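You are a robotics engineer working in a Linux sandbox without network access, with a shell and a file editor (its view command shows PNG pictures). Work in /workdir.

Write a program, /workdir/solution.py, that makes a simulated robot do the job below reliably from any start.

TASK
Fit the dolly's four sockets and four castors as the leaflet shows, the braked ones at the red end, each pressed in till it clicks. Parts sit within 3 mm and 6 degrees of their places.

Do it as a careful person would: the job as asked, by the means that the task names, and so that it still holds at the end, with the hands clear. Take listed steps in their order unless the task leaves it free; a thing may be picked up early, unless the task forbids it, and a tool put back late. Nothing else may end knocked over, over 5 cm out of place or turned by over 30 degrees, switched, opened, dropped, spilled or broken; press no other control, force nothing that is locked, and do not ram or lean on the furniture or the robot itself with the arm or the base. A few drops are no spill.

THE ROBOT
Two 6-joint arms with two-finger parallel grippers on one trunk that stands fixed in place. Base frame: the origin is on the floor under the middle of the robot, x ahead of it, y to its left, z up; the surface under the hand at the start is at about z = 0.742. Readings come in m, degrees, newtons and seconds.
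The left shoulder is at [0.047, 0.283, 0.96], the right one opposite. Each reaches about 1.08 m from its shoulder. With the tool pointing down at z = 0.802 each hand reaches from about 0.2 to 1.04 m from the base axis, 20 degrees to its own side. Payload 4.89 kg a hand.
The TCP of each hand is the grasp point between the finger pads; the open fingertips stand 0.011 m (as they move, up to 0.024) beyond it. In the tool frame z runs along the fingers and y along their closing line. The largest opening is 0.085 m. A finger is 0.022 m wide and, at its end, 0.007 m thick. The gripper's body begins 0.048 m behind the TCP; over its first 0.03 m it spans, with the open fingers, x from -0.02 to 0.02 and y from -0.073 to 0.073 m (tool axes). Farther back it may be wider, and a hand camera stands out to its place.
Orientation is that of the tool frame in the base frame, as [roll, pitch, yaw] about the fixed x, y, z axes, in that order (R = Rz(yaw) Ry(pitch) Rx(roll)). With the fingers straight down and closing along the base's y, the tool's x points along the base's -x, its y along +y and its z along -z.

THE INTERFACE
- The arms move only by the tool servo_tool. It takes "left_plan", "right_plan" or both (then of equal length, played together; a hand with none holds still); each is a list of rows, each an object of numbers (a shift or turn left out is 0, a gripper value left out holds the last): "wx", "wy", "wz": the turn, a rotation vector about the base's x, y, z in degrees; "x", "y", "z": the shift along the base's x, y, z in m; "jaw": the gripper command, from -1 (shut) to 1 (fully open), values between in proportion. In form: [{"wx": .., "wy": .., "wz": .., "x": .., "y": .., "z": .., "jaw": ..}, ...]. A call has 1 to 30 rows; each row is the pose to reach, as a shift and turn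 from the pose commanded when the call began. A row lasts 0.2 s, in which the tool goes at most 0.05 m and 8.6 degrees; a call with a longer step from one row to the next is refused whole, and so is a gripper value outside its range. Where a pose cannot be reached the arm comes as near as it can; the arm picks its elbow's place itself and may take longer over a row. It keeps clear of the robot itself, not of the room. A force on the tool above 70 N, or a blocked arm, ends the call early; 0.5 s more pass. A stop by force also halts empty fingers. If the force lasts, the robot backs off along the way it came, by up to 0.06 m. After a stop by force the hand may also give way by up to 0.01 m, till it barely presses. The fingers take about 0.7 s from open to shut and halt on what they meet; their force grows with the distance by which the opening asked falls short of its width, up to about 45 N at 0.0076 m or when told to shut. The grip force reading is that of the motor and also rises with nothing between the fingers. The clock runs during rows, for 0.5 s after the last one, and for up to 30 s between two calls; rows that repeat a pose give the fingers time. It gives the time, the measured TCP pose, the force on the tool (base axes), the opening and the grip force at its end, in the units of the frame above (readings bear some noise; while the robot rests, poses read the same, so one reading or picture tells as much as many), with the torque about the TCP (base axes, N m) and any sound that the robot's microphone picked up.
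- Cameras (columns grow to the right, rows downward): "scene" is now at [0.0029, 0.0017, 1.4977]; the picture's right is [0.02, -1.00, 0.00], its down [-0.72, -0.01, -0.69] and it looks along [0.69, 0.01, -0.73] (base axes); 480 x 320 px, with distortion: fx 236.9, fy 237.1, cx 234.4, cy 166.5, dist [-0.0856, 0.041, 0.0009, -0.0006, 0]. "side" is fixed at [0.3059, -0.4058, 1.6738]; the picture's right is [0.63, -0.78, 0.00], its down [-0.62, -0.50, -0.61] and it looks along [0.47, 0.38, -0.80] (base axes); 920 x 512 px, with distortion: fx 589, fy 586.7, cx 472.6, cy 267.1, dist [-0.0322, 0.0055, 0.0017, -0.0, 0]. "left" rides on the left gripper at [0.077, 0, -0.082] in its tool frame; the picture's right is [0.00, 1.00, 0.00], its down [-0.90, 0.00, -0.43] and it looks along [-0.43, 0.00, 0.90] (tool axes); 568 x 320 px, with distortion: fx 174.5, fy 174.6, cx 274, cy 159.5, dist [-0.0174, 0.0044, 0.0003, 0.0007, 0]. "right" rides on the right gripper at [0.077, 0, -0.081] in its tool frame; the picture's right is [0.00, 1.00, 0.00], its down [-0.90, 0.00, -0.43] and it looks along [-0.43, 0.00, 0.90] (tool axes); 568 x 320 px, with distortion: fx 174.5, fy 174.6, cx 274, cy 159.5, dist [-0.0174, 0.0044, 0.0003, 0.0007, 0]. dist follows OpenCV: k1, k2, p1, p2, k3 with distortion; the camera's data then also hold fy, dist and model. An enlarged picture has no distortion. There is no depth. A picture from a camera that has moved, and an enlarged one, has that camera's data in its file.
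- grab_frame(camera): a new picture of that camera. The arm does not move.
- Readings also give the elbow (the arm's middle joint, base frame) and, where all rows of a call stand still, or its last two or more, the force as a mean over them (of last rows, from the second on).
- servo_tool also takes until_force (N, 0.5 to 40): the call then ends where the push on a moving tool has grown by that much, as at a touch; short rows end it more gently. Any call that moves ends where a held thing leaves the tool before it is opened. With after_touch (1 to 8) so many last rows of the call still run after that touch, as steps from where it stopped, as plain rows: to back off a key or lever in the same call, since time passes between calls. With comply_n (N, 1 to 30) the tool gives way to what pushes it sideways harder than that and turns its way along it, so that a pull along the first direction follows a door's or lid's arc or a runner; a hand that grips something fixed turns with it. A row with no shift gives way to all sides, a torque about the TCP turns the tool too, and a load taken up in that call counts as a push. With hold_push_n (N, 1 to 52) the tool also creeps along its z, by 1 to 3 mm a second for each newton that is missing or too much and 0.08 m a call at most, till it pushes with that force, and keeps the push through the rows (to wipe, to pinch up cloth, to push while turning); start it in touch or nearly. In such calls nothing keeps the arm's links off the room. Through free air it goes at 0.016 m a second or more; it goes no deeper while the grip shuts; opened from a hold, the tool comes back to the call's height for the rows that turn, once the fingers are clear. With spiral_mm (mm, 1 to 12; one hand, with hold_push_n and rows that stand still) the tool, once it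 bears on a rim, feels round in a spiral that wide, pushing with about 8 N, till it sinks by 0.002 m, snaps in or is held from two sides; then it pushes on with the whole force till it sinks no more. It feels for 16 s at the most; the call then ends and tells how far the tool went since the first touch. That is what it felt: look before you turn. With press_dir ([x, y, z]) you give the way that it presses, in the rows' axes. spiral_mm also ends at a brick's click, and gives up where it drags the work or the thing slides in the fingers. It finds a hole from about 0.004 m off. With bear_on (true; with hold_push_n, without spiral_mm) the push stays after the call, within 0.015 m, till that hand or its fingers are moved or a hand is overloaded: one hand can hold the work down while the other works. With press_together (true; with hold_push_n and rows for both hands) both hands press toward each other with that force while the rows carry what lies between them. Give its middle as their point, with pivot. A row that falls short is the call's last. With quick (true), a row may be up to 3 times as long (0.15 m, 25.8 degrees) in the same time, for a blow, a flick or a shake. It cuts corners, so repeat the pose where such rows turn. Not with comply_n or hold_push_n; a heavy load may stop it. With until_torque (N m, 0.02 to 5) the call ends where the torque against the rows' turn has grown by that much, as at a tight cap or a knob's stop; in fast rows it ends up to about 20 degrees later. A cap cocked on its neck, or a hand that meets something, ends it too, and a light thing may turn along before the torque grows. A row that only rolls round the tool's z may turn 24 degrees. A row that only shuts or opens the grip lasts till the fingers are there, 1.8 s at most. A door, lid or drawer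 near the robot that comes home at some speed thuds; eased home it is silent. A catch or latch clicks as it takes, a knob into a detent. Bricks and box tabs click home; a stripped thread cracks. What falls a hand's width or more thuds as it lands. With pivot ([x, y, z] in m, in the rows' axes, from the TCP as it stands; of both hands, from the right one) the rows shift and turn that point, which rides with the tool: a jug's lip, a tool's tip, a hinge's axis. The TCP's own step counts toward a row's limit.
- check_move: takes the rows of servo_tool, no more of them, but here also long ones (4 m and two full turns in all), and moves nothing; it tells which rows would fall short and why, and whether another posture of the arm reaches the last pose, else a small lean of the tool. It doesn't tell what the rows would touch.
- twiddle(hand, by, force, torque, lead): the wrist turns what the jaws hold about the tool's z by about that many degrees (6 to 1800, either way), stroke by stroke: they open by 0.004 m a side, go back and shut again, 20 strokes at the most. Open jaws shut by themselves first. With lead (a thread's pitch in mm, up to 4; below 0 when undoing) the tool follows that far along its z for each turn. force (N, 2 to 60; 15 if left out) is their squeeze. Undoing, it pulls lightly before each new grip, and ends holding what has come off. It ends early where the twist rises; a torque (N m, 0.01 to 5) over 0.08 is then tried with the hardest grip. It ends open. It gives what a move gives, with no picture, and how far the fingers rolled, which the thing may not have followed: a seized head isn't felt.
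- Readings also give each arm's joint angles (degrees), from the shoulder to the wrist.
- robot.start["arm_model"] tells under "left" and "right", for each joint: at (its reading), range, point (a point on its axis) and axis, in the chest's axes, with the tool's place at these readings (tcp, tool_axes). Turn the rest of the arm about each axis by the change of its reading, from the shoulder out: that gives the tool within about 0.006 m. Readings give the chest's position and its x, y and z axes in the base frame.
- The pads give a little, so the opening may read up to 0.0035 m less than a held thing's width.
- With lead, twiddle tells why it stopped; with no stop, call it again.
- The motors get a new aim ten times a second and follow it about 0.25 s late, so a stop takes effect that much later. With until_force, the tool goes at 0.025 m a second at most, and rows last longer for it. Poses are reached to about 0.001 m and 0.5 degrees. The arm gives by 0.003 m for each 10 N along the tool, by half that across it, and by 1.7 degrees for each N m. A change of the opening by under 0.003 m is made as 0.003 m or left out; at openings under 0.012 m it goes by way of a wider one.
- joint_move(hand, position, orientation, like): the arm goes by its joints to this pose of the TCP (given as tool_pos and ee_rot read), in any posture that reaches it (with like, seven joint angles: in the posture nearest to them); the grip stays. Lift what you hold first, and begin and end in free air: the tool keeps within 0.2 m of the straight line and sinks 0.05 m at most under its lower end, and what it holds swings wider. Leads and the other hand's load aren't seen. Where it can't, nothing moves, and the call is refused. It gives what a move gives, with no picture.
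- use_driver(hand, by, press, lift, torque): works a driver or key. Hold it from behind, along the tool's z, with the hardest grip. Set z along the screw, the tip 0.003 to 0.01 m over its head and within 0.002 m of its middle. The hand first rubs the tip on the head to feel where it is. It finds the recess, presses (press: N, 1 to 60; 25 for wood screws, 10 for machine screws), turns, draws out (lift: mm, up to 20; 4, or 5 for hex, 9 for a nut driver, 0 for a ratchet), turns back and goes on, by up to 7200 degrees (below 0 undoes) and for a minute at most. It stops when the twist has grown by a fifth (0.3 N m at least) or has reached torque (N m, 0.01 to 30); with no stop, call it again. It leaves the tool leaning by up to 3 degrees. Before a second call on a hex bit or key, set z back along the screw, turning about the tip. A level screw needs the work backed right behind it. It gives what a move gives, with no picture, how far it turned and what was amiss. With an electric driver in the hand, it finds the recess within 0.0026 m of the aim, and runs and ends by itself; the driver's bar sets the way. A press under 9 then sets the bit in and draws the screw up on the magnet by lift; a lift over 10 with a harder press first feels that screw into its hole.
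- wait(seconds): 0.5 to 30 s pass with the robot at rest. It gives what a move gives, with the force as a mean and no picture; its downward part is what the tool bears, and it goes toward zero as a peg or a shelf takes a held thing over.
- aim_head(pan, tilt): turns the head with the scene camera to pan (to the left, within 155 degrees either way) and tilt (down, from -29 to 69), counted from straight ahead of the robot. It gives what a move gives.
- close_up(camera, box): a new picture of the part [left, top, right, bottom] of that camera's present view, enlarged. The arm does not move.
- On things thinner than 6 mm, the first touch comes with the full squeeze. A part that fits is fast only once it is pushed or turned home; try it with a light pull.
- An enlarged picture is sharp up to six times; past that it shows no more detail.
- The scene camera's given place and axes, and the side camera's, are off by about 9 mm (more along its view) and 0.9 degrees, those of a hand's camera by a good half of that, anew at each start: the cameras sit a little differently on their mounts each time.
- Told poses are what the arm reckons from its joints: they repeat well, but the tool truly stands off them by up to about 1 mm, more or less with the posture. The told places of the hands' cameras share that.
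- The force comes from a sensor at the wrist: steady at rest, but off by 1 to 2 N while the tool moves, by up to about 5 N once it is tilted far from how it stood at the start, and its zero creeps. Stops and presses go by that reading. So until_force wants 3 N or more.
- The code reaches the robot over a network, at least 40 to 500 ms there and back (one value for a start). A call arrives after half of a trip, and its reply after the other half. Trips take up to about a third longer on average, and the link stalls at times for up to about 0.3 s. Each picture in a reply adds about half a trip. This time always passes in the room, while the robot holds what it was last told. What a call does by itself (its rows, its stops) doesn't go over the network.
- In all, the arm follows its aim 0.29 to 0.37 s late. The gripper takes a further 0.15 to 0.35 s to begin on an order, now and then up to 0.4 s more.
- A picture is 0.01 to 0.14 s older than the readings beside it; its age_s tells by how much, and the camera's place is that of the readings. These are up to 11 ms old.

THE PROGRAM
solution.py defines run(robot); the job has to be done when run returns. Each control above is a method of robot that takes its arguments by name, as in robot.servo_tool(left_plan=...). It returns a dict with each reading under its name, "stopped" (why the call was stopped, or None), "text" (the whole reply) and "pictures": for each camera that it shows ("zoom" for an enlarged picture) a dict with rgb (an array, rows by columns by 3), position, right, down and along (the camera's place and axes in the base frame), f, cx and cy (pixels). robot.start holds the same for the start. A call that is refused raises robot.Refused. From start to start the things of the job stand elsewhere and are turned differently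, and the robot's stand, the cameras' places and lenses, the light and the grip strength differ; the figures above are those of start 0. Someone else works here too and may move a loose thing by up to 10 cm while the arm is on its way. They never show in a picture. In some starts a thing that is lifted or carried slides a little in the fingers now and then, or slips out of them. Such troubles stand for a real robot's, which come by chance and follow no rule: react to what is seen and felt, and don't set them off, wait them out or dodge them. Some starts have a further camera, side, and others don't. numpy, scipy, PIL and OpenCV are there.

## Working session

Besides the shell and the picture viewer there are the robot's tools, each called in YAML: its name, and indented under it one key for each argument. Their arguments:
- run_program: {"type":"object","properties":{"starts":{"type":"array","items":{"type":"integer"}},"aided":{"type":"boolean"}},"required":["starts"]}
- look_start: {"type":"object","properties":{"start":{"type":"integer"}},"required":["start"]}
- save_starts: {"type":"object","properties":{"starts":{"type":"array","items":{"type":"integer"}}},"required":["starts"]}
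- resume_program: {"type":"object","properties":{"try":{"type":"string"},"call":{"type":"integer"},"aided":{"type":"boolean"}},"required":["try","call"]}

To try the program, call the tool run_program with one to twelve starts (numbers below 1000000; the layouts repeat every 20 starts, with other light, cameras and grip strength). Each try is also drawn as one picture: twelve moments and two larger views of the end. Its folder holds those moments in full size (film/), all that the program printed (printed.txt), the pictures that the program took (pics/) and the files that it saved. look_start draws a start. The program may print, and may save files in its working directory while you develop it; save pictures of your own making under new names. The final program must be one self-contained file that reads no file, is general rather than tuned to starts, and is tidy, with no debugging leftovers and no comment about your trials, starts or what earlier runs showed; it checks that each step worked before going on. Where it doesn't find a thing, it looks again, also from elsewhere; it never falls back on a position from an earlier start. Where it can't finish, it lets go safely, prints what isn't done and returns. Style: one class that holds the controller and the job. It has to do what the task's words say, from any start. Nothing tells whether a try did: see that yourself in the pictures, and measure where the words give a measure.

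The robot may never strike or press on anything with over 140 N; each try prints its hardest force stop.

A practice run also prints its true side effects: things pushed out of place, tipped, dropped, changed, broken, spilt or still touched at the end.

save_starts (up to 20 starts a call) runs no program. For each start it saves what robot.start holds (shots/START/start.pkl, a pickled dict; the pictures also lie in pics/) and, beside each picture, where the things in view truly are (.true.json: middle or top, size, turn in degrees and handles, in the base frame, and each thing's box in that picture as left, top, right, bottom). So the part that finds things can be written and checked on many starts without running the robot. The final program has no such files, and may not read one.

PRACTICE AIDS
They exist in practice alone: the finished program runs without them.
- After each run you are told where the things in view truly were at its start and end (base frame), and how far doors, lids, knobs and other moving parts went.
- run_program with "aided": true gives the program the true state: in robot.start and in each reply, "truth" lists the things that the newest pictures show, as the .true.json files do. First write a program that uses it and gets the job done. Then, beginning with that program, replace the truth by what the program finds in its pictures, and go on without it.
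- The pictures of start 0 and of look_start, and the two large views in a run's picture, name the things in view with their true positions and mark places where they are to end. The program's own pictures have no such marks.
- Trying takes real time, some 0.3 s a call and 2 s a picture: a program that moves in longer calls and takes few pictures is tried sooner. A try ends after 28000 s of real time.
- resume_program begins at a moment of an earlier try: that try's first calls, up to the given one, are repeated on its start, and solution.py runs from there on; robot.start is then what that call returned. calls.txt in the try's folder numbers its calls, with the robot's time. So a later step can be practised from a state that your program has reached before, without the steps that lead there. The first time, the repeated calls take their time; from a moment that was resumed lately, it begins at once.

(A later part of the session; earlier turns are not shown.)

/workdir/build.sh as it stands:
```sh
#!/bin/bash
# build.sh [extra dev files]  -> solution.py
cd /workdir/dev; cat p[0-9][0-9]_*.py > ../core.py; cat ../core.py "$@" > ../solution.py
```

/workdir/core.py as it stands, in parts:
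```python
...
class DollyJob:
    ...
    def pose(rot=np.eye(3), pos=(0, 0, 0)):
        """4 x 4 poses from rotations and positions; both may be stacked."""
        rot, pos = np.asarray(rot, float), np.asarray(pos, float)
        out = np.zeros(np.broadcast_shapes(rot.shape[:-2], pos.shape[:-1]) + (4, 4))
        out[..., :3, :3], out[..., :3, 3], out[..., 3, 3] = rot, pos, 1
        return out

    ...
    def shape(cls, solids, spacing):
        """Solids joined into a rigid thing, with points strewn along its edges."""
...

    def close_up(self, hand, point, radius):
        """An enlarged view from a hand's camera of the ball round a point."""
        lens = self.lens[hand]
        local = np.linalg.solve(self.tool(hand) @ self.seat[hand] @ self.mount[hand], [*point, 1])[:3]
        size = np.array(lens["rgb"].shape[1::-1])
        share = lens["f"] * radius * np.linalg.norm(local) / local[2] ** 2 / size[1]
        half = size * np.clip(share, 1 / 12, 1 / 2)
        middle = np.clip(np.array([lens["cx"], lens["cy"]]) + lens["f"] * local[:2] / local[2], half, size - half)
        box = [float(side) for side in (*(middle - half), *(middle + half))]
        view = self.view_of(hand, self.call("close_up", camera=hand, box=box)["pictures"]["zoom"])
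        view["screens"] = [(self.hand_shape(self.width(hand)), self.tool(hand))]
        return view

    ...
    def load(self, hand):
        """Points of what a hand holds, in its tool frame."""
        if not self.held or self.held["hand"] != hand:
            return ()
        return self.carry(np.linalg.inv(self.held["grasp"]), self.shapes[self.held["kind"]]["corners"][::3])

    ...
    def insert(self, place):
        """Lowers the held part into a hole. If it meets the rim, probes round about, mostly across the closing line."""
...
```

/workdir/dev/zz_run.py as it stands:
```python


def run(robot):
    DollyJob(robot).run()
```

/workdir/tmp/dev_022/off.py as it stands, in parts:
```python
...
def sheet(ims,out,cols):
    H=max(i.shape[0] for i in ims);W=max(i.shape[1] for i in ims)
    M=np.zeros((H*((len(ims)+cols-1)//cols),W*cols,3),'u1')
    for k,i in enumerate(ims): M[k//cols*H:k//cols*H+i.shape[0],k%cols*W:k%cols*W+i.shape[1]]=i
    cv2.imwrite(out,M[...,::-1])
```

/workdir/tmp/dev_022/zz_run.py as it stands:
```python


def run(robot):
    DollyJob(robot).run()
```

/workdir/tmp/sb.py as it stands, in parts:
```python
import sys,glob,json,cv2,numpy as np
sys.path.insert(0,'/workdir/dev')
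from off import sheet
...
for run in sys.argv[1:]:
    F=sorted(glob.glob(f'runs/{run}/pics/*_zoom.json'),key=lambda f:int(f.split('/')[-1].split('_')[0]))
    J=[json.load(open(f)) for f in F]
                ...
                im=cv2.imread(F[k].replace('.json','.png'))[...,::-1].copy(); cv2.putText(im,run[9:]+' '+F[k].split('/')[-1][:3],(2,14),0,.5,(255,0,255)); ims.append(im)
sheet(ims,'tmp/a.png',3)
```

run_program:
  starts: [2012,2033,2054,2075,2096,2117,2138,2159,2183,2204,2238,2259]
  aided: false

```text
start 2012: the program ran to its end; ended at 831 s after 325 calls; force stops 0; side effects: none; picture: runs/029_start2012/film.png
truly, at the start (base frame, m): dolly board middle [0.596, 0.03, 0.763], turned -170.0 degrees; castor socket middle [0.545, 0.334, 0.758], turned 45.0 degrees; castor socket middle [0.754, 0.307, 0.758], turned -90.0 degrees; castor socket middle [0.58, 0.27, 0.758], turned -88.0 degrees; castor socket middle [0.66, 0.257, 0.773], turned 120.0 degrees; braked castor middle [0.471, -0.192, 0.762], turned -155.0 degrees; braked castor middle [0.701, -0.265, 0.757], turned 148.0 degrees; plain castor middle [0.849, -0.213, 0.757], turned -136.0 degrees; plain castor middle [0.528, -0.35, 0.789], turned -80.0 degrees; castor holder middle [0.569, -0.284, 0.754], turned -80.0 degrees; socket holder middle [0.67, 0.285, 0.756], turned -90.0 degrees
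truly, at the end (base frame, m): dolly board middle [0.596, 0.03, 0.763], turned -170.0 degrees; castor socket middle [0.489, -0.076, 0.776], turned 58.0 degrees; castor socket middle [0.735, -0.031, 0.776], turned -83.0 degrees; castor socket middle [0.704, 0.136, 0.776], turned -177.0 degrees; castor socket middle [0.458, 0.092, 0.776], turned -73.0 degrees; braked castor middle [0.715, -0.035, 0.815], turned -169.0 degrees; braked castor middle [0.685, 0.133, 0.815], turned -170.0 degrees; plain castor middle [0.476, -0.078, 0.815], turned -170.0 degrees; plain castor middle [0.446, 0.089, 0.815], turned -170.0 degrees

start 2033: the program ran to its end; ended at 1048 s after 392 calls; force stops 0; side effects: none; picture: runs/029_start2033/film.png
truly, at the start (base frame, m): dolly board middle [0.695, 0.0, 0.763], turned -90.0 degrees; castor socket middle [0.536, 0.285, 0.758], turned -108.0 degrees; castor socket middle [0.717, 0.358, 0.758], turned -87.0 degrees; castor socket middle [0.589, 0.271, 0.773], turned -28.0 degrees; castor socket middle [0.648, 0.215, 0.758], turned 43.0 degrees; braked castor middle [0.57, -0.223, 0.772], turned 179.0 degrees; braked castor middle [0.793, -0.457, 0.769], turned 53.0 degrees; plain castor middle [0.906, -0.189, 0.757], turned 9.0 degrees; plain castor middle [0.471, -0.3, 0.757], turned 158.0 degrees; castor holder middle [0.747, -0.354, 0.754], turned -96.0 degrees; socket holder middle [0.656, 0.293, 0.756], turned -112.0 degrees
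truly, at the end (base frame, m): dolly board middle [0.626, -0.029, 0.763], turned -90.0 degrees; castor socket middle [0.712, -0.154, 0.776], turned -8.0 degrees; castor socket middle [0.542, -0.154, 0.776], turned 0.0 degrees; castor socket middle [0.541, 0.096, 0.776], turned 54.0 degrees; castor socket middle [0.711, 0.096, 0.776], turned 92.0 degrees; braked castor middle [0.541, 0.076, 0.815], turned -90.0 degrees; braked castor middle [0.712, 0.076, 0.815], turned -89.0 degrees; plain castor middle [0.542, -0.167, 0.815], turned -89.0 degrees; plain castor middle [0.712, -0.167, 0.815], turned -90.0 degrees
Setback: the board does not show where it was expected.
Setback: the part has slipped out of the fingers.

start 2054: the program ran to its end; ended at 696 s after 305 calls; force stops 0; side effects: none; picture: runs/029_start2054/film.png
truly, at the start (base frame, m): dolly board middle [0.775, -0.097, 0.763], turned 4.0 degrees; castor socket middle [0.699, 0.348, 0.758], turned -96.0 degrees; castor socket middle [0.795, 0.337, 0.758], turned 66.0 degrees; castor socket middle [0.711, 0.195, 0.773], turned 53.0 degrees; castor socket middle [0.794, 0.15, 0.773], turned -7.0 degrees; braked castor middle [0.715, -0.323, 0.789], turned -88.0 degrees; braked castor middle [0.911, -0.424, 0.756], turned -162.0 degrees; plain castor middle [0.944, -0.31, 0.757], turned 4.0 degrees; plain castor middle [0.875, -0.499, 0.757], turned -94.0 degrees; castor holder middle [0.768, -0.345, 0.754], turned -88.0 degrees; socket holder middle [0.76, 0.179, 0.756], turned -125.0 degrees
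truly, at the end (base frame, m): dolly board middle [0.776, -0.097, 0.763], turned 4.0 degrees; castor socket middle [0.894, -0.002, 0.776], turned 109.0 degrees; castor socket middle [0.657, -0.191, 0.776], turned 169.0 degrees; castor socket middle [0.907, -0.172, 0.776], turned -14.0 degrees; castor socket middle [0.645, -0.021, 0.776], turned 157.0 degrees; braked castor middle [0.677, -0.189, 0.815], turned 5.0 degrees; braked castor middle [0.665, -0.02, 0.815], turned 4.0 degrees; plain castor middle [0.907, -0.001, 0.815], turned 5.0 degrees; plain castor middle [0.92, -0.171, 0.815], turned 4.0 degrees

start 2075: the program ran to its end; ended at 1015 s after 395 calls; force stops 0; side effects: none; picture: runs/029_start2075/film.png
truly, at the start (base frame, m): dolly board middle [0.611, 0.143, 0.763], turned -179.0 degrees; castor socket middle [0.556, 0.45, 0.758], turned 43.0 degrees; castor socket middle [0.825, 0.447, 0.758], turned 59.0 degrees; castor socket middle [0.658, 0.358, 0.773], turned -43.0 degrees; castor socket middle [0.811, 0.354, 0.758], turned 17.0 degrees; braked castor middle [0.619, -0.052, 0.756], turned 30.0 degrees; braked castor middle [0.852, -0.305, 0.772], turned 168.0 degrees; plain castor middle [0.817, -0.053, 0.757], turned -148.0 degrees; plain castor middle [0.591, -0.263, 0.757], turned 120.0 degrees; socket holder middle [0.638, 0.413, 0.756], turned -85.0 degrees; castor holder middle [0.73, -0.215, 0.754], turned -90.0 degrees
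truly, at the end (base frame, m): dolly board middle [0.612, 0.143, 0.763], turned -180.0 degrees; castor socket middle [0.737, 0.059, 0.776], turned -60.0 degrees; castor socket middle [0.736, 0.229, 0.776], turned 37.0 degrees; castor socket middle [0.486, 0.227, 0.776], turned -135.0 degrees; castor socket middle [0.487, 0.057, 0.776], turned 76.0 degrees; braked castor middle [0.716, 0.229, 0.815], turned -179.0 degrees; braked castor middle [0.717, 0.059, 0.815], turned -180.0 degrees; plain castor middle [0.474, 0.057, 0.815], turned -179.0 degrees; plain castor middle [0.473, 0.227, 0.815], turned -179.0 degrees; socket holder middle [0.638, 0.413, 0.756], turned -85.0 degrees
Setback: the fingers did not close on the part as they should.
Setback: the part has slipped out of the fingers.

start 2096: the program ran to its end; ended at 993 s after 373 calls; force stops 1, the hardest at 70 N; side effects: none; picture: runs/029_start2096/film.png
truly, at the start (base frame, m): dolly board middle [0.804, -0.056, 0.763], turned 21.0 degrees; castor socket middle [0.694, 0.284, 0.758], turned -111.0 degrees; castor socket middle [0.841, 0.402, 0.758], turned 32.0 degrees; castor socket middle [0.771, 0.12, 0.753], turned 141.0 degrees; castor socket middle [0.869, 0.212, 0.773], turned -26.0 degrees; braked castor middle [0.841, -0.344, 0.789], turned -104.0 degrees; braked castor middle [0.907, -0.513, 0.756], turned 86.0 degrees; plain castor middle [0.944, -0.362, 0.789], turned -104.0 degrees; plain castor middle [0.625, -0.328, 0.757], turned -131.0 degrees; socket holder middle [0.825, 0.264, 0.756], turned -105.0 degrees
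truly, at the end (base frame, m): dolly board middle [0.804, -0.056, 0.763], turned 21.0 degrees; castor socket middle [0.718, -0.18, 0.776], turned 11.0 degrees; castor socket middle [0.889, 0.069, 0.776], turned 162.0 degrees; castor socket middle [0.951, -0.089, 0.776], turned -54.0 degrees; castor socket middle [0.656, -0.022, 0.776], turned 157.0 degrees; braked castor middle [0.737, -0.173, 0.815], turned 21.0 degrees; braked castor middle [0.675, -0.014, 0.815], turned 21.0 degrees; plain castor middle [0.963, -0.085, 0.815], turned 21.0 degrees; plain castor middle [0.901, 0.074, 0.815], turned 21.0 degrees
Setback: the fingers met something on the way to a part.

start 2117: the program ran to its end; ended at 739 s after 302 calls; force stops 0; side effects: none; picture: runs/029_start2117/film.png
truly, at the start (base frame, m): dolly board middle [0.643, 0.056, 0.763], turned 97.0 degrees; castor socket middle [0.708, 0.297, 0.754], turned 123.0 degrees; castor socket middle [0.72, 0.463, 0.758], turned -72.0 degrees; castor socket middle [0.592, 0.33, 0.758], turned 23.0 degrees; castor socket middle [0.832, 0.309, 0.773], turned -97.0 degrees; braked castor middle [0.62, -0.211, 0.789], turned -92.0 degrees; braked castor middle [0.774, -0.444, 0.756], turned 112.0 degrees; plain castor middle [0.909, -0.285, 0.757], turned -40.0 degrees; plain castor middle [0.686, -0.462, 0.757], turned -103.0 degrees; castor holder middle [0.671, -0.236, 0.754], turned -92.0 degrees; socket holder middle [0.803, 0.347, 0.756], turned -97.0 degrees
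truly, at the end (base frame, m): dolly board middle [0.643, 0.056, 0.763], turned 97.0 degrees; castor socket middle [0.544, 0.17, 0.776], turned 80.0 degrees; castor socket middle [0.742, -0.058, 0.776], turned 112.0 degrees; castor socket middle [0.713, 0.19, 0.776], turned 58.0 degrees; castor socket middle [0.574, -0.078, 0.776], turned -158.0 degrees; braked castor middle [0.74, -0.038, 0.815], turned 97.0 degrees; braked castor middle [0.571, -0.058, 0.815], turned 96.0 degrees; plain castor middle [0.542, 0.183, 0.815], turned 97.0 degrees; plain castor middle [0.711, 0.203, 0.815], turned 97.0 degrees

start 2138: the program ran to its end; ended at 828 s after 328 calls; force stops 0; side effects: none; picture: runs/029_start2138/film.png
truly, at the start (base frame, m): dolly board middle [0.687, -0.058, 0.763], turned -92.0 degrees; castor socket middle [0.56, 0.218, 0.758], turned -92.0 degrees; castor socket middle [0.797, 0.268, 0.773], turned 90.0 degrees; castor socket middle [0.668, 0.208, 0.758], turned -7.0 degrees; castor socket middle [0.738, 0.193, 0.773], turned -147.0 degrees; braked castor middle [0.549, -0.285, 0.788], turned -150.0 degrees; braked castor middle [0.802, -0.516, 0.756], turned -60.0 degrees; plain castor middle [0.619, -0.367, 0.789], turned -117.0 degrees; plain castor middle [0.435, -0.354, 0.757], turned -53.0 degrees; socket holder middle [0.729, 0.271, 0.756], turned -118.0 degrees; castor holder middle [0.558, -0.372, 0.754], turned -117.0 degrees
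truly, at the end (base frame, m): dolly board middle [0.687, -0.057, 0.763], turned -92.0 degrees; castor socket middle [0.767, -0.185, 0.776], turned 83.0 degrees; castor socket middle [0.606, 0.07, 0.776], turned -77.0 degrees; castor socket middle [0.598, -0.179, 0.776], turned 133.0 degrees; castor socket middle [0.776, 0.065, 0.776], turned -47.0 degrees; braked castor middle [0.605, 0.05, 0.815], turned -91.0 degrees; braked castor middle [0.775, 0.045, 0.815], turned -92.0 degrees; plain castor middle [0.597, -0.192, 0.815], turned -92.0 degrees; plain castor middle [0.767, -0.198, 0.815], turned -92.0 degrees; castor holder middle [0.558, -0.372, 0.754], turned -117.0 degrees
Setback: the part has slipped out of the fingers.

start 2159: the program ran to its end; ended at 826 s after 352 calls; force stops 0; side effects: none; picture: runs/029_start2159/film.png
truly, at the start (base frame, m): dolly board middle [0.748, 0.093, 0.763], turned -21.0 degrees; castor socket middle [0.722, 0.492, 0.758], turned -48.0 degrees; castor socket middle [0.906, 0.451, 0.773], turned -85.0 degrees; castor socket middle [0.685, 0.314, 0.758], turned -62.0 degrees; castor socket middle [0.847, 0.372, 0.773], turned -174.0 degrees; braked castor middle [0.744, -0.131, 0.767], turned 50.0 degrees; braked castor middle [0.836, -0.375, 0.756], turned -5.0 degrees; plain castor middle [1.018, -0.21, 0.757], turned 134.0 degrees; plain castor middle [0.625, -0.289, 0.757], turned 36.0 degrees; castor holder middle [0.857, -0.205, 0.754], turned -92.0 degrees
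truly, at the end (base frame, m): dolly board middle [0.748, 0.093, 0.763], turned -21.0 degrees; castor socket middle [0.834, -0.031, 0.776], turned 118.0 degrees; castor socket middle [0.896, 0.127, 0.776], turned 68.0 degrees; castor socket middle [0.663, 0.218, 0.776], turned -98.0 degrees; castor socket middle [0.601, 0.06, 0.776], turned -35.0 degrees; braked castor middle [0.682, 0.211, 0.815], turned -22.0 degrees; braked castor middle [0.62, 0.052, 0.815], turned -21.0 degrees; plain castor middle [0.908, 0.122, 0.815], turned -21.0 degrees; plain castor middle [0.846, -0.036, 0.815], turned -21.0 degrees

start 2183: the program ran to its end; ended at 1407 s after 557 calls; force stops 0; side effects: dl castor3 on the floor; picture: runs/029_start2183/film.png
truly, at the start (base frame, m): dolly board middle [0.674, 0.043, 0.763], turned 14.0 degrees; castor socket middle [0.564, 0.435, 0.758], turned 42.0 degrees; castor socket middle [0.787, 0.368, 0.773], turned 52.0 degrees; castor socket middle [0.686, 0.307, 0.773], turned -140.0 degrees; castor socket middle [0.767, 0.296, 0.773], turned -83.0 degrees; braked castor middle [0.693, -0.158, 0.757], turned -154.0 degrees; braked castor middle [0.77, -0.398, 0.756], turned 101.0 degrees; plain castor middle [0.892, -0.241, 0.757], turned 155.0 degrees; plain castor middle [0.655, -0.259, 0.757], turned -22.0 degrees; socket holder middle [0.729, 0.326, 0.756], turned -83.0 degrees; castor holder middle [0.774, -0.275, 0.754], turned -91.0 degrees
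truly, at the end (base frame, m): dolly board middle [0.674, 0.043, 0.763], turned 14.0 degrees; castor socket middle [0.775, 0.156, 0.776], turned 87.0 degrees; castor socket middle [0.816, -0.01, 0.776], turned -123.0 degrees; castor socket middle [0.573, -0.069, 0.776], turned 179.0 degrees; castor socket middle [0.533, 0.096, 0.776], turned 148.0 degrees; braked castor middle [0.593, -0.064, 0.815], turned 14.0 degrees; braked castor middle [0.552, 0.101, 0.815], turned 14.0 degrees; plain castor middle [-0.312, -0.868, 0.017], turned -129.0 degrees; plain castor middle [0.828, -0.006, 0.815], turned 14.0 degrees
Setback: the part does not show in the fingers as it should.
Setback: the fingers did not close on the part as they should.
Setback: the part has slipped out of the fingers.
Setback: a plain part was not found.
Setback: a plain part was not found.
Setback: a plain part was not found.
Setback: a plain part was not found.
Setback: a plain part was not found.
Setback: a plain part was not found.
Setback: a plain part was not found.
Setback: a plain part was not found.
Setback: a plain part was not found.
Setback: a plain part was not found.
Setback: a plain part was not found.
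Not done: the plain part at hole 4 is not fitted.

start 2204: the program ran to its end; ended at 1112 s after 458 calls; force stops 0; side effects: none; picture: runs/029_start2204/film.png
truly, at the start (base frame, m): dolly board middle [0.837, -0.012, 0.763], turned -177.0 degrees; castor socket middle [0.691, 0.313, 0.758], turned -156.0 degrees; castor socket middle [0.923, 0.257, 0.773], turned -104.0 degrees; castor socket middle [0.682, 0.196, 0.758], turned 168.0 degrees; castor socket middle [0.874, 0.186, 0.773], turned -73.0 degrees; braked castor middle [0.724, -0.225, 0.756], turned 172.0 degrees; braked castor middle [0.758, -0.455, 0.756], turned -80.0 degrees; plain castor middle [0.902, -0.162, 0.758], turned -66.0 degrees; plain castor middle [0.586, -0.255, 0.757], turned 121.0 degrees; castor holder middle [0.862, -0.28, 0.754], turned -81.0 degrees
truly, at the end (base frame, m): dolly board middle [0.838, -0.012, 0.763], turned -177.0 degrees; castor socket middle [0.958, 0.08, 0.776], turned 8.0 degrees; castor socket middle [0.708, 0.066, 0.776], turned -103.0 degrees; castor socket middle [0.967, -0.09, 0.776], turned -127.0 degrees; castor socket middle [0.718, -0.104, 0.776], turned -161.0 degrees; braked castor middle [0.947, -0.091, 0.815], turned -177.0 degrees; braked castor middle [0.938, 0.079, 0.815], turned -177.0 degrees; plain castor middle [0.695, 0.065, 0.815], turned -177.0 degrees; plain castor middle [0.705, -0.105, 0.815], turned -176.0 degrees
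Setback: the part has slipped out of the fingers.
Setback: the right hand did not arrive (stopped in row 5 (right hand): the held thing left the tool; the commanded pose is now the measured one).

start 2238: the program ran to its end; ended at 843 s after 348 calls; force stops 0; side effects: none; picture: runs/029_start2238/film.png
truly, at the start (base frame, m): dolly board middle [0.687, -0.058, 0.763], turned -92.0 degrees; castor socket middle [0.56, 0.218, 0.758], turned -92.0 degrees; castor socket middle [0.797, 0.268, 0.773], turned 90.0 degrees; castor socket middle [0.668, 0.208, 0.758], turned -7.0 degrees; castor socket middle [0.738, 0.193, 0.773], turned -147.0 degrees; braked castor middle [0.549, -0.285, 0.788], turned -150.0 degrees; braked castor middle [0.802, -0.516, 0.756], turned -60.0 degrees; plain castor middle [0.619, -0.367, 0.789], turned -117.0 degrees; plain castor middle [0.435, -0.354, 0.757], turned -53.0 degrees; socket holder middle [0.729, 0.271, 0.756], turned -118.0 degrees; castor holder middle [0.558, -0.372, 0.754], turned -117.0 degrees; dolly leaflet middle [0.939, -0.046, 0.875], turned -88.0 degrees
truly, at the end (base frame, m): dolly board middle [0.687, -0.059, 0.763], turned -92.0 degrees; castor socket middle [0.777, 0.063, 0.776], turned 14.0 degrees; castor socket middle [0.598, -0.18, 0.776], turned -137.0 degrees; castor socket middle [0.607, 0.069, 0.776], turned -137.0 degrees; castor socket middle [0.768, -0.187, 0.776], turned -79.0 degrees; braked castor middle [0.607, 0.049, 0.815], turned -92.0 degrees; braked castor middle [0.776, 0.043, 0.815], turned -92.0 degrees; plain castor middle [0.597, -0.193, 0.815], turned -92.0 degrees; plain castor middle [0.767, -0.2, 0.815], turned -92.0 degrees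; castor holder middle [0.559, -0.372, 0.754], turned -117.0 degrees
Setback: the fingers did not close on the part as they should.

start 2259: the program ran to its end; ended at 1216 s after 501 calls; force stops 0; side effects: none; picture: runs/029_start2259/film.png
truly, at the start (base frame, m): dolly board middle [0.748, 0.093, 0.763], turned -21.0 degrees; castor socket middle [0.722, 0.492, 0.758], turned -48.0 degrees; castor socket middle [0.906, 0.451, 0.773], turned -85.0 degrees; castor socket middle [0.685, 0.314, 0.758], turned -62.0 degrees; castor socket middle [0.847, 0.372, 0.773], turned -174.0 degrees; braked castor middle [0.744, -0.131, 0.767], turned 50.0 degrees; braked castor middle [0.836, -0.375, 0.756], turned -5.0 degrees; plain castor middle [1.018, -0.21, 0.757], turned 134.0 degrees; plain castor middle [0.625, -0.289, 0.757], turned 36.0 degrees; socket holder middle [0.896, 0.384, 0.756], turned -74.0 degrees
truly, at the end (base frame, m): dolly board middle [0.749, 0.094, 0.763], turned -21.0 degrees; castor socket middle [0.897, 0.128, 0.776], turned -121.0 degrees; castor socket middle [0.835, -0.03, 0.776], turned 54.0 degrees; castor socket middle [0.602, 0.06, 0.776], turned -127.0 degrees; castor socket middle [0.663, 0.219, 0.776], turned 54.0 degrees; braked castor middle [0.682, 0.211, 0.815], turned -21.0 degrees; braked castor middle [0.621, 0.053, 0.815], turned -21.0 degrees; plain castor middle [0.909, 0.124, 0.815], turned -21.0 degrees; plain castor middle [0.847, -0.035, 0.815], turned -21.0 degrees
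Setback: the part does not show in the fingers as it should.
Setback: the part has slipped out of the fingers.
Setback: a plain part is no longer where it was.
Setback: the part has slipped out of the fingers.
```

```bash
cd /workdir; cat > tmp/pp.py <<'E'
import sys,glob,json,cv2,numpy as np
sys.path.insert(0,'/workdir/dev')
from off import sheet
run=sys.argv[1]; a,b=int(sys.argv[2]),int(sys.argv[3]); k=float(sys.argv[4]) if len(sys.argv)>4 else .5
F=sorted(glob.glob(f'runs/{run}/pics/*_zoom.json'),key=lambda f:int(f.split('/')[-1].split('_')[0]))
C=[l.split() for l in open(f'runs/{run}/calls.txt') if 'close_up' in l]
ims=[]
for f,c in zip(F,C):
    if a<=int(c[0])<=b:
        j=json.load(open(f)); 
        if j['position'][2]>1.15 and len(sys.argv)<6: continue
        im=cv2.resize(cv2.imread(f.replace('.json','.png'))[...,::-1],None,fx=k,fy=k,interpolation=cv2.INTER_AREA).copy()
        cv2.putText(im,'%s %ss %.2f %.2f'%(c[0],c[1],*j['position'][:2]),(2,12),0,.42,(255,255,0)); ims.append(im)
sheet(ims,'tmp/a.png',int(1750/ims[0].shape[1])); print(len(ims))
E
rm -f tmp/a.png; python tmp/pp.py 029_start2183 200 420
```

```text
36
```

View /workdir/tmp/a.png

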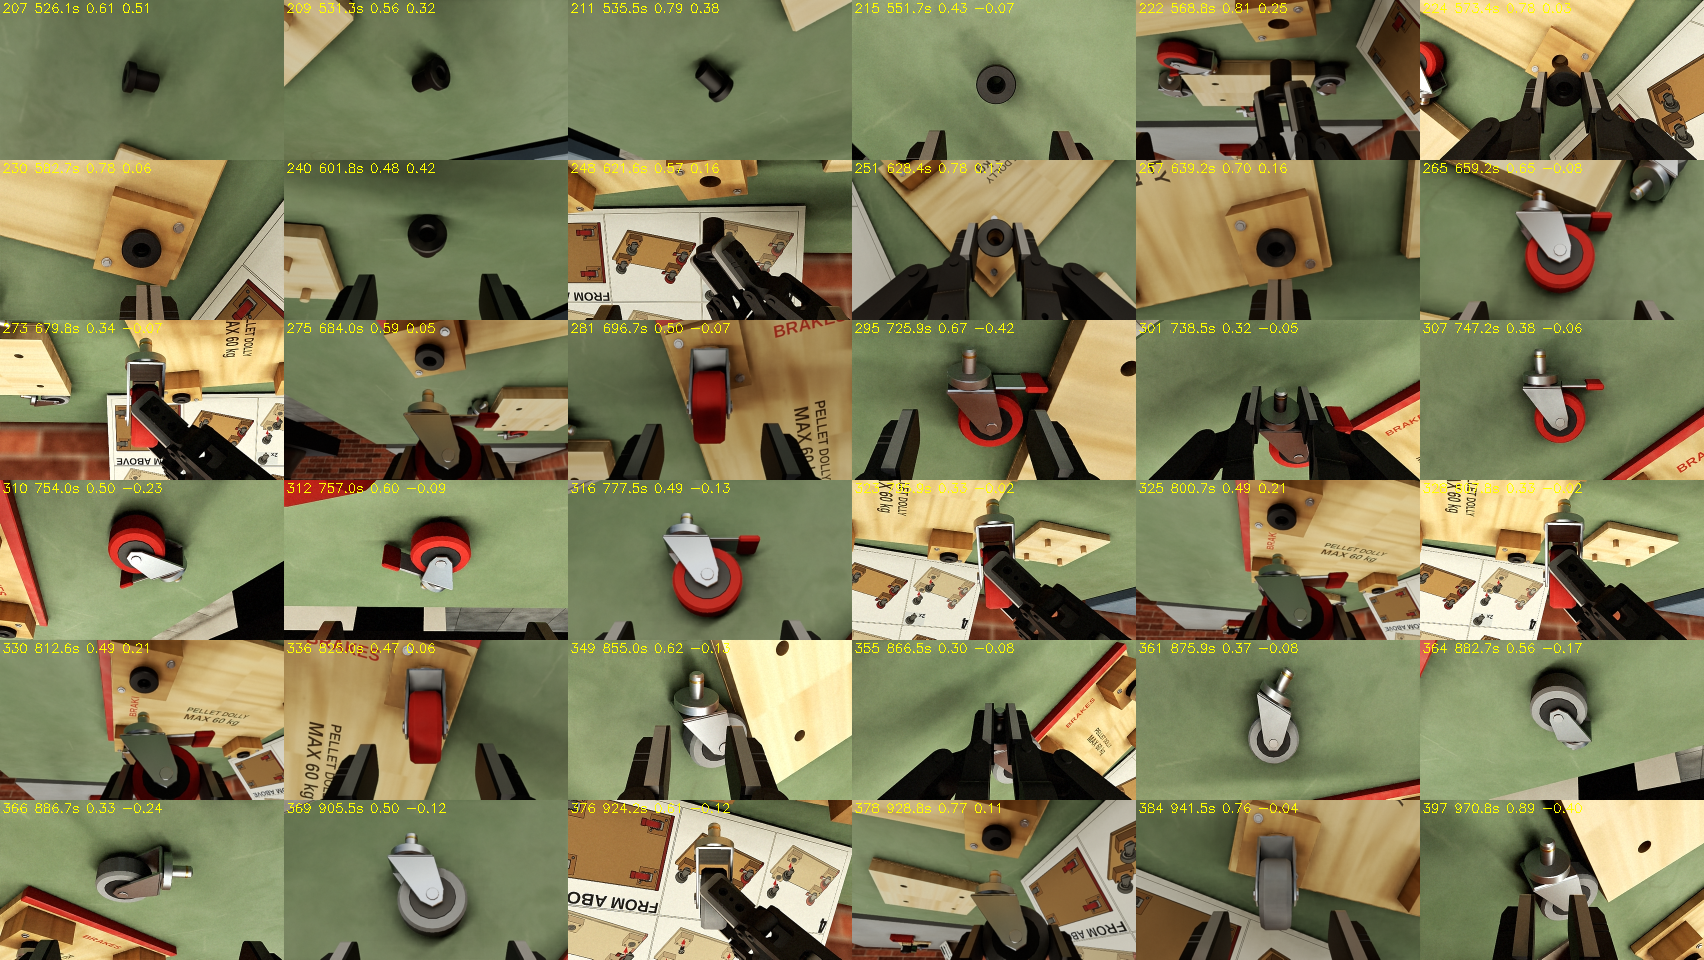

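```bash
cd /workdir; sed -n '395,408p' runs/029_start2183/calls.txt; cat > solution.py <<'E'
def run(robot):
    r = robot.start
    print(' '.join(l for l in r['text'].split('\n') if l.startswith(('t:', 'stop', 'right_tool', 'right_ee', 'right_grip', 'right_contact', 'heard'))))
    for c in ('right', 'scene'):
        p = robot.grab_frame(camera=c)
        print([(t['centre'], t.get('tilt')) for t in p.get('truth') or [] if t['name'] == 'plain castor'])
E
```

```text
395 965.9 s servo_tool
396 970.7 s servo_tool
397 970.8 s close_up
398 972.3 s servo_tool
399 975.6 s servo_tool
400 977.0 s servo_tool
401 978.6 s servo_tool
402 982.5 s servo_tool
403 986.6 s servo_tool
404 990.2 s servo_tool
405 990.3 s close_up
406 992.8 s servo_tool
407 992.9 s close_up
408 995.5 s servo_tool
```

resume_program:
  try: "029_start2183"
  call: 402
  aided: true

```text
start 2183: the program ran to its end; ended at 983 s after 2 calls; force stops 0; side effects: dl castor3 on the floor; picture: runs/030_start2183/film.png
truly, at the start (base frame, m): dolly board middle [0.674, 0.043, 0.763], turned 14.0 degrees; castor socket middle [0.564, 0.435, 0.758], turned 42.0 degrees; castor socket middle [0.787, 0.368, 0.773], turned 52.0 degrees; castor socket middle [0.686, 0.307, 0.773], turned -140.0 degrees; castor socket middle [0.767, 0.296, 0.773], turned -83.0 degrees; braked castor middle [0.693, -0.158, 0.757], turned -154.0 degrees; braked castor middle [0.77, -0.398, 0.756], turned 101.0 degrees; plain castor middle [0.892, -0.241, 0.757], turned 155.0 degrees; plain castor middle [0.655, -0.259, 0.757], turned -22.0 degrees; socket holder middle [0.729, 0.326, 0.756], turned -83.0 degrees; castor holder middle [0.774, -0.275, 0.754], turned -91.0 degrees
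truly, at the end (base frame, m): dolly board middle [0.674, 0.043, 0.763], turned 14.0 degrees; castor socket middle [0.775, 0.156, 0.776], turned 87.0 degrees; castor socket middle [0.816, -0.01, 0.776], turned -123.0 degrees; castor socket middle [0.573, -0.069, 0.776], turned 179.0 degrees; castor socket middle [0.533, 0.096, 0.776], turned 148.0 degrees; braked castor middle [0.593, -0.064, 0.815], turned 14.0 degrees; braked castor middle [0.552, 0.101, 0.815], turned 14.0 degrees; plain castor middle [0.003, -0.497, 0.114], turned -120.0 degrees; plain castor middle [0.828, -0.006, 0.815], turned 14.0 degrees; castor holder middle [0.774, -0.275, 0.754], turned -91.0 degrees
t: 982.5 right_tool_pos: [0.3946, -0.1286, 0.8468] right_ee_rot: [156.4, 13.7, -155.9] right_contact_force: [0.6, -2.2, -0.8] right_grip_width: 0.0 heard: thud stopped in row 16 (right hand): the held thing left the tool; the commanded pose is now the measured one
[([0.16, -0.303, 0.373], 159), ([0.828, -0.006, 0.815], 0)]
[([0.08, -0.384, 0.075], 1), ([0.828, -0.006, 0.815], 0)]
```

```bash
cd /workdir && ./build.sh zz_run.py && cmp solution.py tmp/solution_024.py && echo same && wc solution.py && ls dev runs | head -100
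```

```text
same
 1526 10261 88716 solution.py
dev:
base.py
dbg.py
exp1.py
exp2.py
exp3.py
exp4.py
exp5.py
exp6.py
exp7.py
exp8.py
exp9.py
force.py
models_fit.py
off.py
p00_head.py
p10_geom.py
p15_models.py
p20_fit.py
p25_search.py
p30_arm.py
p40_room.py
p50_look.py
p60_plan.py
p70_job.py
shapefit.py
sub.py
zd.py
zz_run.py

runs:
002_start12
003_start0
004_start10
004_start11
004_start12
004_start13
004_start18
004_start19
004_start4
004_start5
005_start0
006_start0
007_start0
008_start0
009_start0
010_start0
011_start0
012_start0
013_start0
014_start104
014_start110
014_start116
014_start119
015_start0
016_start0
017_start0
018_start201
018_start205
018_start207
018_start209
018_start211
018_start212
018_start213
018_start215
018_start217
018_start218
019_start0
019_start104
019_start110
019_start116
019_start119
019_start201
020_start302
020_start303
020_start305
020_start306
020_start307
020_start308
020_start309
020_start311
020_start312
020_start313
020_start314
020_start315
021_start402
021_start403
022_start500
022_start501
022_start503
022_start504
022_start509
022_start510
022_start512
022_start514
022_start516
022_start517
022_start518
022_start519
023_start518
```

```bash
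cd /workdir && cat tmp/chk.py; ls runs/029_start2096; cat runs/029_start2096/printed.txt; grep -n -i -E "force|stop" runs/029_start2096/calls.txt | head -30
```

```text
import numpy as np,sys
# start | board x y yaw | 4 sockets x y | 2 braked x y yaw | 2 plain x y yaw   (mm, degrees; all z read 0.776 / 0.815)
for l in open(sys.argv[1]):
    s,b,so,br,pl=[np.array(p.split(),float) for p in l.split('|')]
    a=np.radians(b[2]); R=np.array([[np.cos(a),-np.sin(a)],[np.sin(a),np.cos(a)]]); loc=lambda p:(p-b[:2])@R
    so=loc(so.reshape(4,2)); br=br.reshape(2,3); pl=pl.reshape(2,3)
    es=np.linalg.norm(np.abs(so)-[125,85],axis=1).max(); assert len({tuple(np.sign(p)) for p in so})==4
    f=lambda c,x:np.linalg.norm(np.c_[loc(c[:,:2])[:,0]-x,np.abs(loc(c[:,:2])[:,1])-85],axis=1).max()
    ey=np.abs((np.r_[br[:,2],pl[:,2]]-b[2]+180)%360-180).max()
    print(int(s[0]),'socket %.1f braked %.1f plain %.1f mm, yaw %.0f'%(es,f(br,-125+19.7),f(pl,125+13),ey))
calls.txt
film
film.png
pics
printed.txt
solution.py
Setback: the fingers met something on the way to a part.
```

```bash
cd /workdir && cat dev/p70_job.py
```

```text
    # ------------------------------------------------------------------ handling the parts

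    def confirm(self, hand, thing, spread):
        """Looks whether a part still is where it was, and corrects its pose a little."""
        view = self.close_up(hand, self.middle(thing), 0.06)
        screens = self.placed(self.others(thing))
        pose, edges = self.fit(self.shapes[thing["kind"]], thing["pose"], [view], spread, screens=screens)
        if edges < 0.42:
            self.things = self.others(thing)
            raise RuntimeError(f"a {thing['kind']} part is no longer where it was")
        thing["pose"] = pose

    def take(self, move):
        """Grips a part where it lies."""
        hand, thing, table = move["hand"], move["thing"], self.grasps[move["thing"]["kind"]]
        self.travel(hand, self.backed(thing["pose"] @ move["grasp"], 0.07), move["opening"])
        self.confirm(hand, thing, [0.0007, 0.0007, 0.0003, 0.5, 0.5, 1])
        self.things = self.others(thing)
        grip = thing["pose"] @ move["grasp"]
        self.slide(hand, self.backed(grip, 0.045))
        if self.slide(hand, grip, 7) and self.apart(self.tool(hand), grip)[0] > 0.003:
            self.slide(hand, self.backed(self.tool(hand), 0.05))
            raise RuntimeError("the fingers met something on the way to a part")
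        self.grip(hand, 0)
        if abs(self.width(hand) - table["width"][move["number"]]) > 0.004:
            self.release(hand, move["opening"])
            raise RuntimeError("the fingers did not close on the part as they should")
        offset = np.linalg.solve(grip, self.tool(hand))[:3, 3] * [1, 0, 1]
        self.held = {"hand": hand, "kind": thing["kind"], "grasp": move["place grasp"] @ self.pose(pos=offset),
                     "width": self.width(hand)}

    def release(self, hand, opening):
        """Opens the fingers and draws them back."""
        self.grip(hand, opening)
        self.held = None
        self.slide(hand, self.backed(self.tool(hand), 0.06))

    def held_pose(self):
        return self.tool(self.held["hand"]) @ np.linalg.inv(self.held["grasp"])

    def check_hold(self):
        """Raises if the fingers have shut where the held part should be."""
        if self.held and self.width(self.held["hand"]) < min(self.held["width"] / 2, 0.008):
            self.held = None
            raise RuntimeError("the part has slipped out of the fingers")

    def side_views(self):
        """A view of the held part from the other hand, along the closing line, if that hand can get there."""
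        holder, hand = self.held["hand"], self.OTHER[self.held["hand"]]
        point, views = self.middle({"kind": self.held["kind"], "pose": self.held_pose()}), []
        screens = [(self.hand_shape(self.width(holder)), self.tool(holder))] + self.placed(self.things)
        for pose in self.vantages(hand, point, 1, self.tool(holder)[:3, 1], 40):
            with suppress(RuntimeError):
                self.cross(hand, pose, self.OPEN)
                views.append(self.close_up(hand, point, 0.065))
                views[-1]["screens"] += screens
        self.rest(hand)
        return views

    def measure_hold(self, views):
        """Finds how the part sits in the fingers now; it may have slid and turned in them."""
        self.check_hold()
        shape, tool, pose = self.shapes[self.held["kind"]], self.tool(self.held["hand"]), self.held_pose()
        best, edges = self.fit(shape, pose, views, [7e-4, 7e-4, 7e-4, 1, 1.5, 1], axes=tool[:3, :3], search=6)
        pads, wanted = self.backed(tool, -0.012), edges + 0.06
        for turn in (0, -12, 12, -24, 24):
            start = pads @ self.pose(self.about(1, turn)) @ np.linalg.solve(pads, pose)
            slid, more = self.fit(shape, start, views, [0.003, 7e-4, 0.003, 2, 6, 2], axes=tool[:3, :3], search=12)
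            if more > wanted:
                best, edges, wanted = slid, more, more
        if edges < 0.33:
            raise RuntimeError("the part does not show in the fingers as it should")
        self.held["grasp"] = np.linalg.solve(best, tool)

    def sight_board(self, view):
        """The board's pose as it shows from here, past the held part."""
        screens = self.placed(self.others(self.board)) + [(self.shapes[self.held["kind"]], self.held_pose())]
        pose, edges = self.fit(self.shapes["board"], self.board["pose"], [view], [0.001, 0.001, 0.001, 0.01, 0.01, 0.3],
                               (5, 3, 2, 1, 0.7), screens)
        if edges < 0.4:
            raise RuntimeError("the board is no longer where it was")
        return pose

    def hover(self, place, on_board):
        """Brings the held part over a place, and looks how it sits and where the board is. Gives the place as seen."""
        hand, seen = self.held["hand"], place
        for _ in range(3):
            aim = self.raised(seen @ self.held["grasp"], 0.05)
            self.travel(hand, aim)
            more = self.side_views() if on_board else []
            view = self.close_up(hand, seen[:3, 3] + 0.04 * self.UP, 0.065)
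            self.measure_hold([view] + more)
            if on_board:
                seen = self.sight_board(view) @ np.linalg.solve(self.board["pose"], place)
            distance, angle = self.apart(aim, self.raised(seen @ self.held["grasp"], 0.05))
            if distance < 0.005 and angle < 4:
                break
        return seen

    def lay_down(self, opening):
        """Lowers the held part till it touches, and lets go. Gives where its middle is."""
        hand, shape = self.held["hand"], self.shapes[self.held["kind"]]
        lowest = self.carry(self.held_pose(), shape["corners"])[:, 2].min()
        self.slide(hand, self.raised(self.tool(hand), self.TABLE - 0.002 - lowest), 4)
        middle = self.carry(self.held_pose(), [shape["middle"]])[0]
        self.release(hand, opening)
        return middle

    def insert(self, place):
        """Lowers the held part into a hole. If it meets the rim, probes round about, mostly across the closing line."""
        hand, kind = self.held["hand"], self.held["kind"]
        rim = self.SHANK[kind] - self.LET_GO[kind]
        for count in (9, 27):
            target = self.hover(place, True) @ self.held["grasp"]
            self.slide(hand, self.raised(target, rim + 0.014))
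            height = None
            for probe in self.PROBES[:count]:
                aim = self.pose(pos=self.frame(target[:3, 1], self.UP) @ probe) @ target
                if height is not None:
                    self.follow(hand, np.array([self.raised(self.tool(hand), 0.004), self.raised(aim, height + 0.004)]))
                self.slide(hand, aim, 10)
                self.check_hold()
                height = (self.tool(hand) - aim)[2, 3]
                if height < rim - 0.009:
                    return
                if height > rim + 0.007:
                    break
            self.slide(hand, self.raised(self.tool(hand), 0.03))
        raise RuntimeError("the part does not go into its hole")

    def twist(self, rot):
        """Turns the held castor in its socket. Tells whether the hand was free to do that."""
        hand, now = self.held["hand"], self.held_pose()
        short = np.degrees(np.arctan2(*(rot.T @ now[:3, 0])[1::-1]))
        relief = self.relief(self.heights(), 0.002, 0)
        for turn in (short, short - np.copysign(360, short)):
            rots = rot @ self.about(2, np.linspace(turn, 0, int(abs(turn) / 6) + 2))
            way = self.pose(rots, now[:3, 3] + 0.002 * self.UP) @ self.held["grasp"]
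            if self.clearance(hand, way, self.width(hand), relief).min() > 0:
                if self.follow(hand, np.concatenate([self.line(self.tool(hand), way[0]), way[1:]])):
                    raise RuntimeError("the castor could not be turned")
                return True
        return False

    def press(self, hand):
        """Pushes straight down, ever harder, till a click is heard, and takes the push off again."""
        start, pushed = self.tool(hand)[2, 3], 0.0
        while not self.clicked and self.force(hand)[2] < 56 and pushed < 0.055:
            step = float(np.clip((60 - self.force(hand)[2]) / 7000, 0.002, 0.008))
            if self.call("servo_tool", **{hand + "_plan": [{"z": -step / 2}, {"z": -step}, {"z": -step}]})["stopped"]:
                return
            pushed += step
        back = float(np.clip(self.tool(hand)[2, 3] - start + pushed, 0, 0.05))
        self.call("servo_tool", **{hand + "_plan": [{"z": back / 2}, {"z": back}, {"z": back}]})

    def press_on(self, thing):
        """Presses a part that stands in its hole with the shut fingertips."""
        kind, hole = thing["kind"], self.hole_of(thing)
        crown = self.FLANGE * self.UP if kind == "socket" else self.AXLE + self.WHEEL * self.UP
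        poses = self.pose(pos=self.carry(self.home(kind, hole), [crown])[0]) @ self.fingertip_poses(kind == "socket")
        relief = self.relief(self.heights(thing), 0.004, 0.002)
        costs = np.array([2 * self.effort(hand, poses) + np.where(self.clearance(hand, poses, 0, relief) > 0, 0, np.inf)
                          + self.joint_way(hand, self.tool(hand), poses) / 300 for hand in self.SIDE])
        if not np.isfinite(costs).any():
            raise RuntimeError("the part is out of reach for pressing")
        number, best = np.unravel_index(costs.argmin(), costs.shape)
        hand, before = list(self.SIDE)[number], thing["pose"]
        self.travel(hand, self.raised(poses[best], 0.055), 0)
        self.confirm(hand, thing, [0.001, 0.001, 0.003, 1, 1, 1])
        aim = self.pose(pos=(thing["pose"] - before)[:3, 3] * [0.5, 0.5, 0]) @ poses[best]
        self.slide(hand, self.raised(aim, 0.022))
        if self.slide(hand, self.raised(aim, -0.004), 5):
            self.press(hand)
        thing["pose"] = before
        self.note_click(thing)
        self.slide(hand, self.raised(aim, 0.05))
        if not thing.get("fitted"):
            raise RuntimeError("the part did not click")

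    def nudge(self, parts):
        """Pushes one of some parts, which can't be gripped where they lie, into the open."""
        pushes = [(*self.plan_push(thing), thing) for thing in parts]
        cost, hand, start, shift, thing = min(pushes, key=lambda push: push[0])
        if cost == np.inf:
            raise RuntimeError(f"no {thing['kind']} part can be gripped")
        self.travel(hand, self.raised(start, 0.05), 0)
        if not self.slide(hand, start, 6):
            self.slide(hand, self.pose(pos=shift) @ start, 10)
        self.slide(hand, self.raised(self.tool(hand), 0.05))
        self.things = self.others(thing)
        if not self.examine(self.middle(thing) + shift / 2):
            raise RuntimeError("the part is not where it was pushed")

    def carry_out(self, move):
        """Takes a part to its next place, and presses it home if that is its last."""
        hand, thing, hole = move["hand"], move["thing"], move["hole"]
        kind, rot, in_place = thing["kind"], move["place"][:3, :3], hole is not None and hole == self.hole_of(thing)
        self.take(move)
        if not (in_place and self.twist(rot)):
            self.slide(hand, self.raised(self.tool(hand), 0.045))
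            self.check_hold()
            if hole is None:
                place = self.hover(move["place"], False)
                self.slide(hand, self.raised(place @ self.held["grasp"], 0.015))
                if not self.examine(self.lay_down(move["release"])):
                    raise RuntimeError("the part is not where it was laid")
                return
            self.insert(move["place"])
        firm = self.grasps[kind]["firm"][move["number"]]
        if move["last"] and firm and self.slide(hand, self.raised(self.tool(hand), -0.014), 6):
            self.press(hand)
        thing["pose"] = self.pose(rot, self.home(kind, hole)[:3, 3] + 0.001 * self.UP)
        self.things.append(thing)
        self.note_click(thing)
        self.release(hand, move["release"])
        if move["last"] and not thing.get("fitted"):
            self.press_on(thing)

    def note_click(self, thing):
        """Counts a part as fitted if a click was heard since it was taken up."""
        if self.clicked:
            hole = self.hole_of(thing)
            thing.update(fitted=True, pose=self.home(thing["kind"], hole))
            self.fitted[thing["kind"], hole] = thing
            self.clicked = False

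    def put_down(self):
        """Lays whatever is held on a bare part of the table, or else where it is."""
        hand, kind = self.held["hand"], self.held["kind"]
        heights = self.heights()
        places = self.resting_places(kind, heights)
        if kind == "socket":
            places = (places[:, None] @ self.pose(self.about(2, np.arange(0, 360, 15)))).reshape(-1, 4, 4)
        poses, opening = places @ self.held["grasp"], self.width(hand) + 0.016
        sunk = np.maximum(-self.clearance(hand, poses, opening, self.relief(heights, 0.003, 0.002)), 0)
        best = poses[np.argmin(np.minimum(self.effort(hand, poses), 20) + 500 * sunk)]
        with suppress(RuntimeError):
            self.check_hold()
            self.slide(hand, self.raised(self.tool(hand), 0.03))
            self.travel(hand, self.raised(best, 0.05))
        if self.held:
            self.lay_down(opening)

    # ------------------------------------------------------------------ the job

    def undone(self):
        """The kind and the hole of each part that is still to be fitted, in the leaflet's order."""
        return [(kind, hole) for kind, holes in self.HOMES.items() for hole in holes if (kind, hole) not in self.fitted]

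    def assemble(self):
        """The leaflet's steps in their order: the sockets, the braked castors, the plain castors."""
        for _ in range(40):
            if not self.undone():
                return
            kind, self.clicked = self.undone()[0][0], False
            standing = [thing for thing in self.loose("socket") if self.hole_of(thing) is not None]
            if standing:
                self.press_on(standing[0])
            elif not self.loose(kind):
                raise RuntimeError(f"a {kind} part was not found")
            elif move := self.next_move(kind):
                try:
                    self.carry_out(move)
                except RuntimeError:
                    self.grasps[move["thing"]["kind"]]["cost"][move["number"]] += 1.5
                    raise
            else:
                self.nudge(self.loose(kind))

    def run(self):
        """Surveys and assembles, anew after each setback, and ends with the hands empty and clear."""
        setbacks = 0
        while self.undone() and setbacks < self.SETBACKS:
            count = len(self.fitted)
            try:
                if self.held:
                    self.put_down()
                self.survey()
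                self.assemble()
            except (RuntimeError, ValueError, self.robot.Refused) as setback:
                print(f"Setback: {setback}.")
            setbacks = 1 if len(self.fitted) > count else setbacks + 1
        with suppress(RuntimeError, self.robot.Refused):
            if self.held:
                self.put_down()
        for hand in self.SIDE:
            with suppress(RuntimeError, self.robot.Refused):
                self.rest(hand)
        for kind, hole in self.undone():
            print(f"Not done: the {kind} part at hole {hole + 1} is not fitted.")
```

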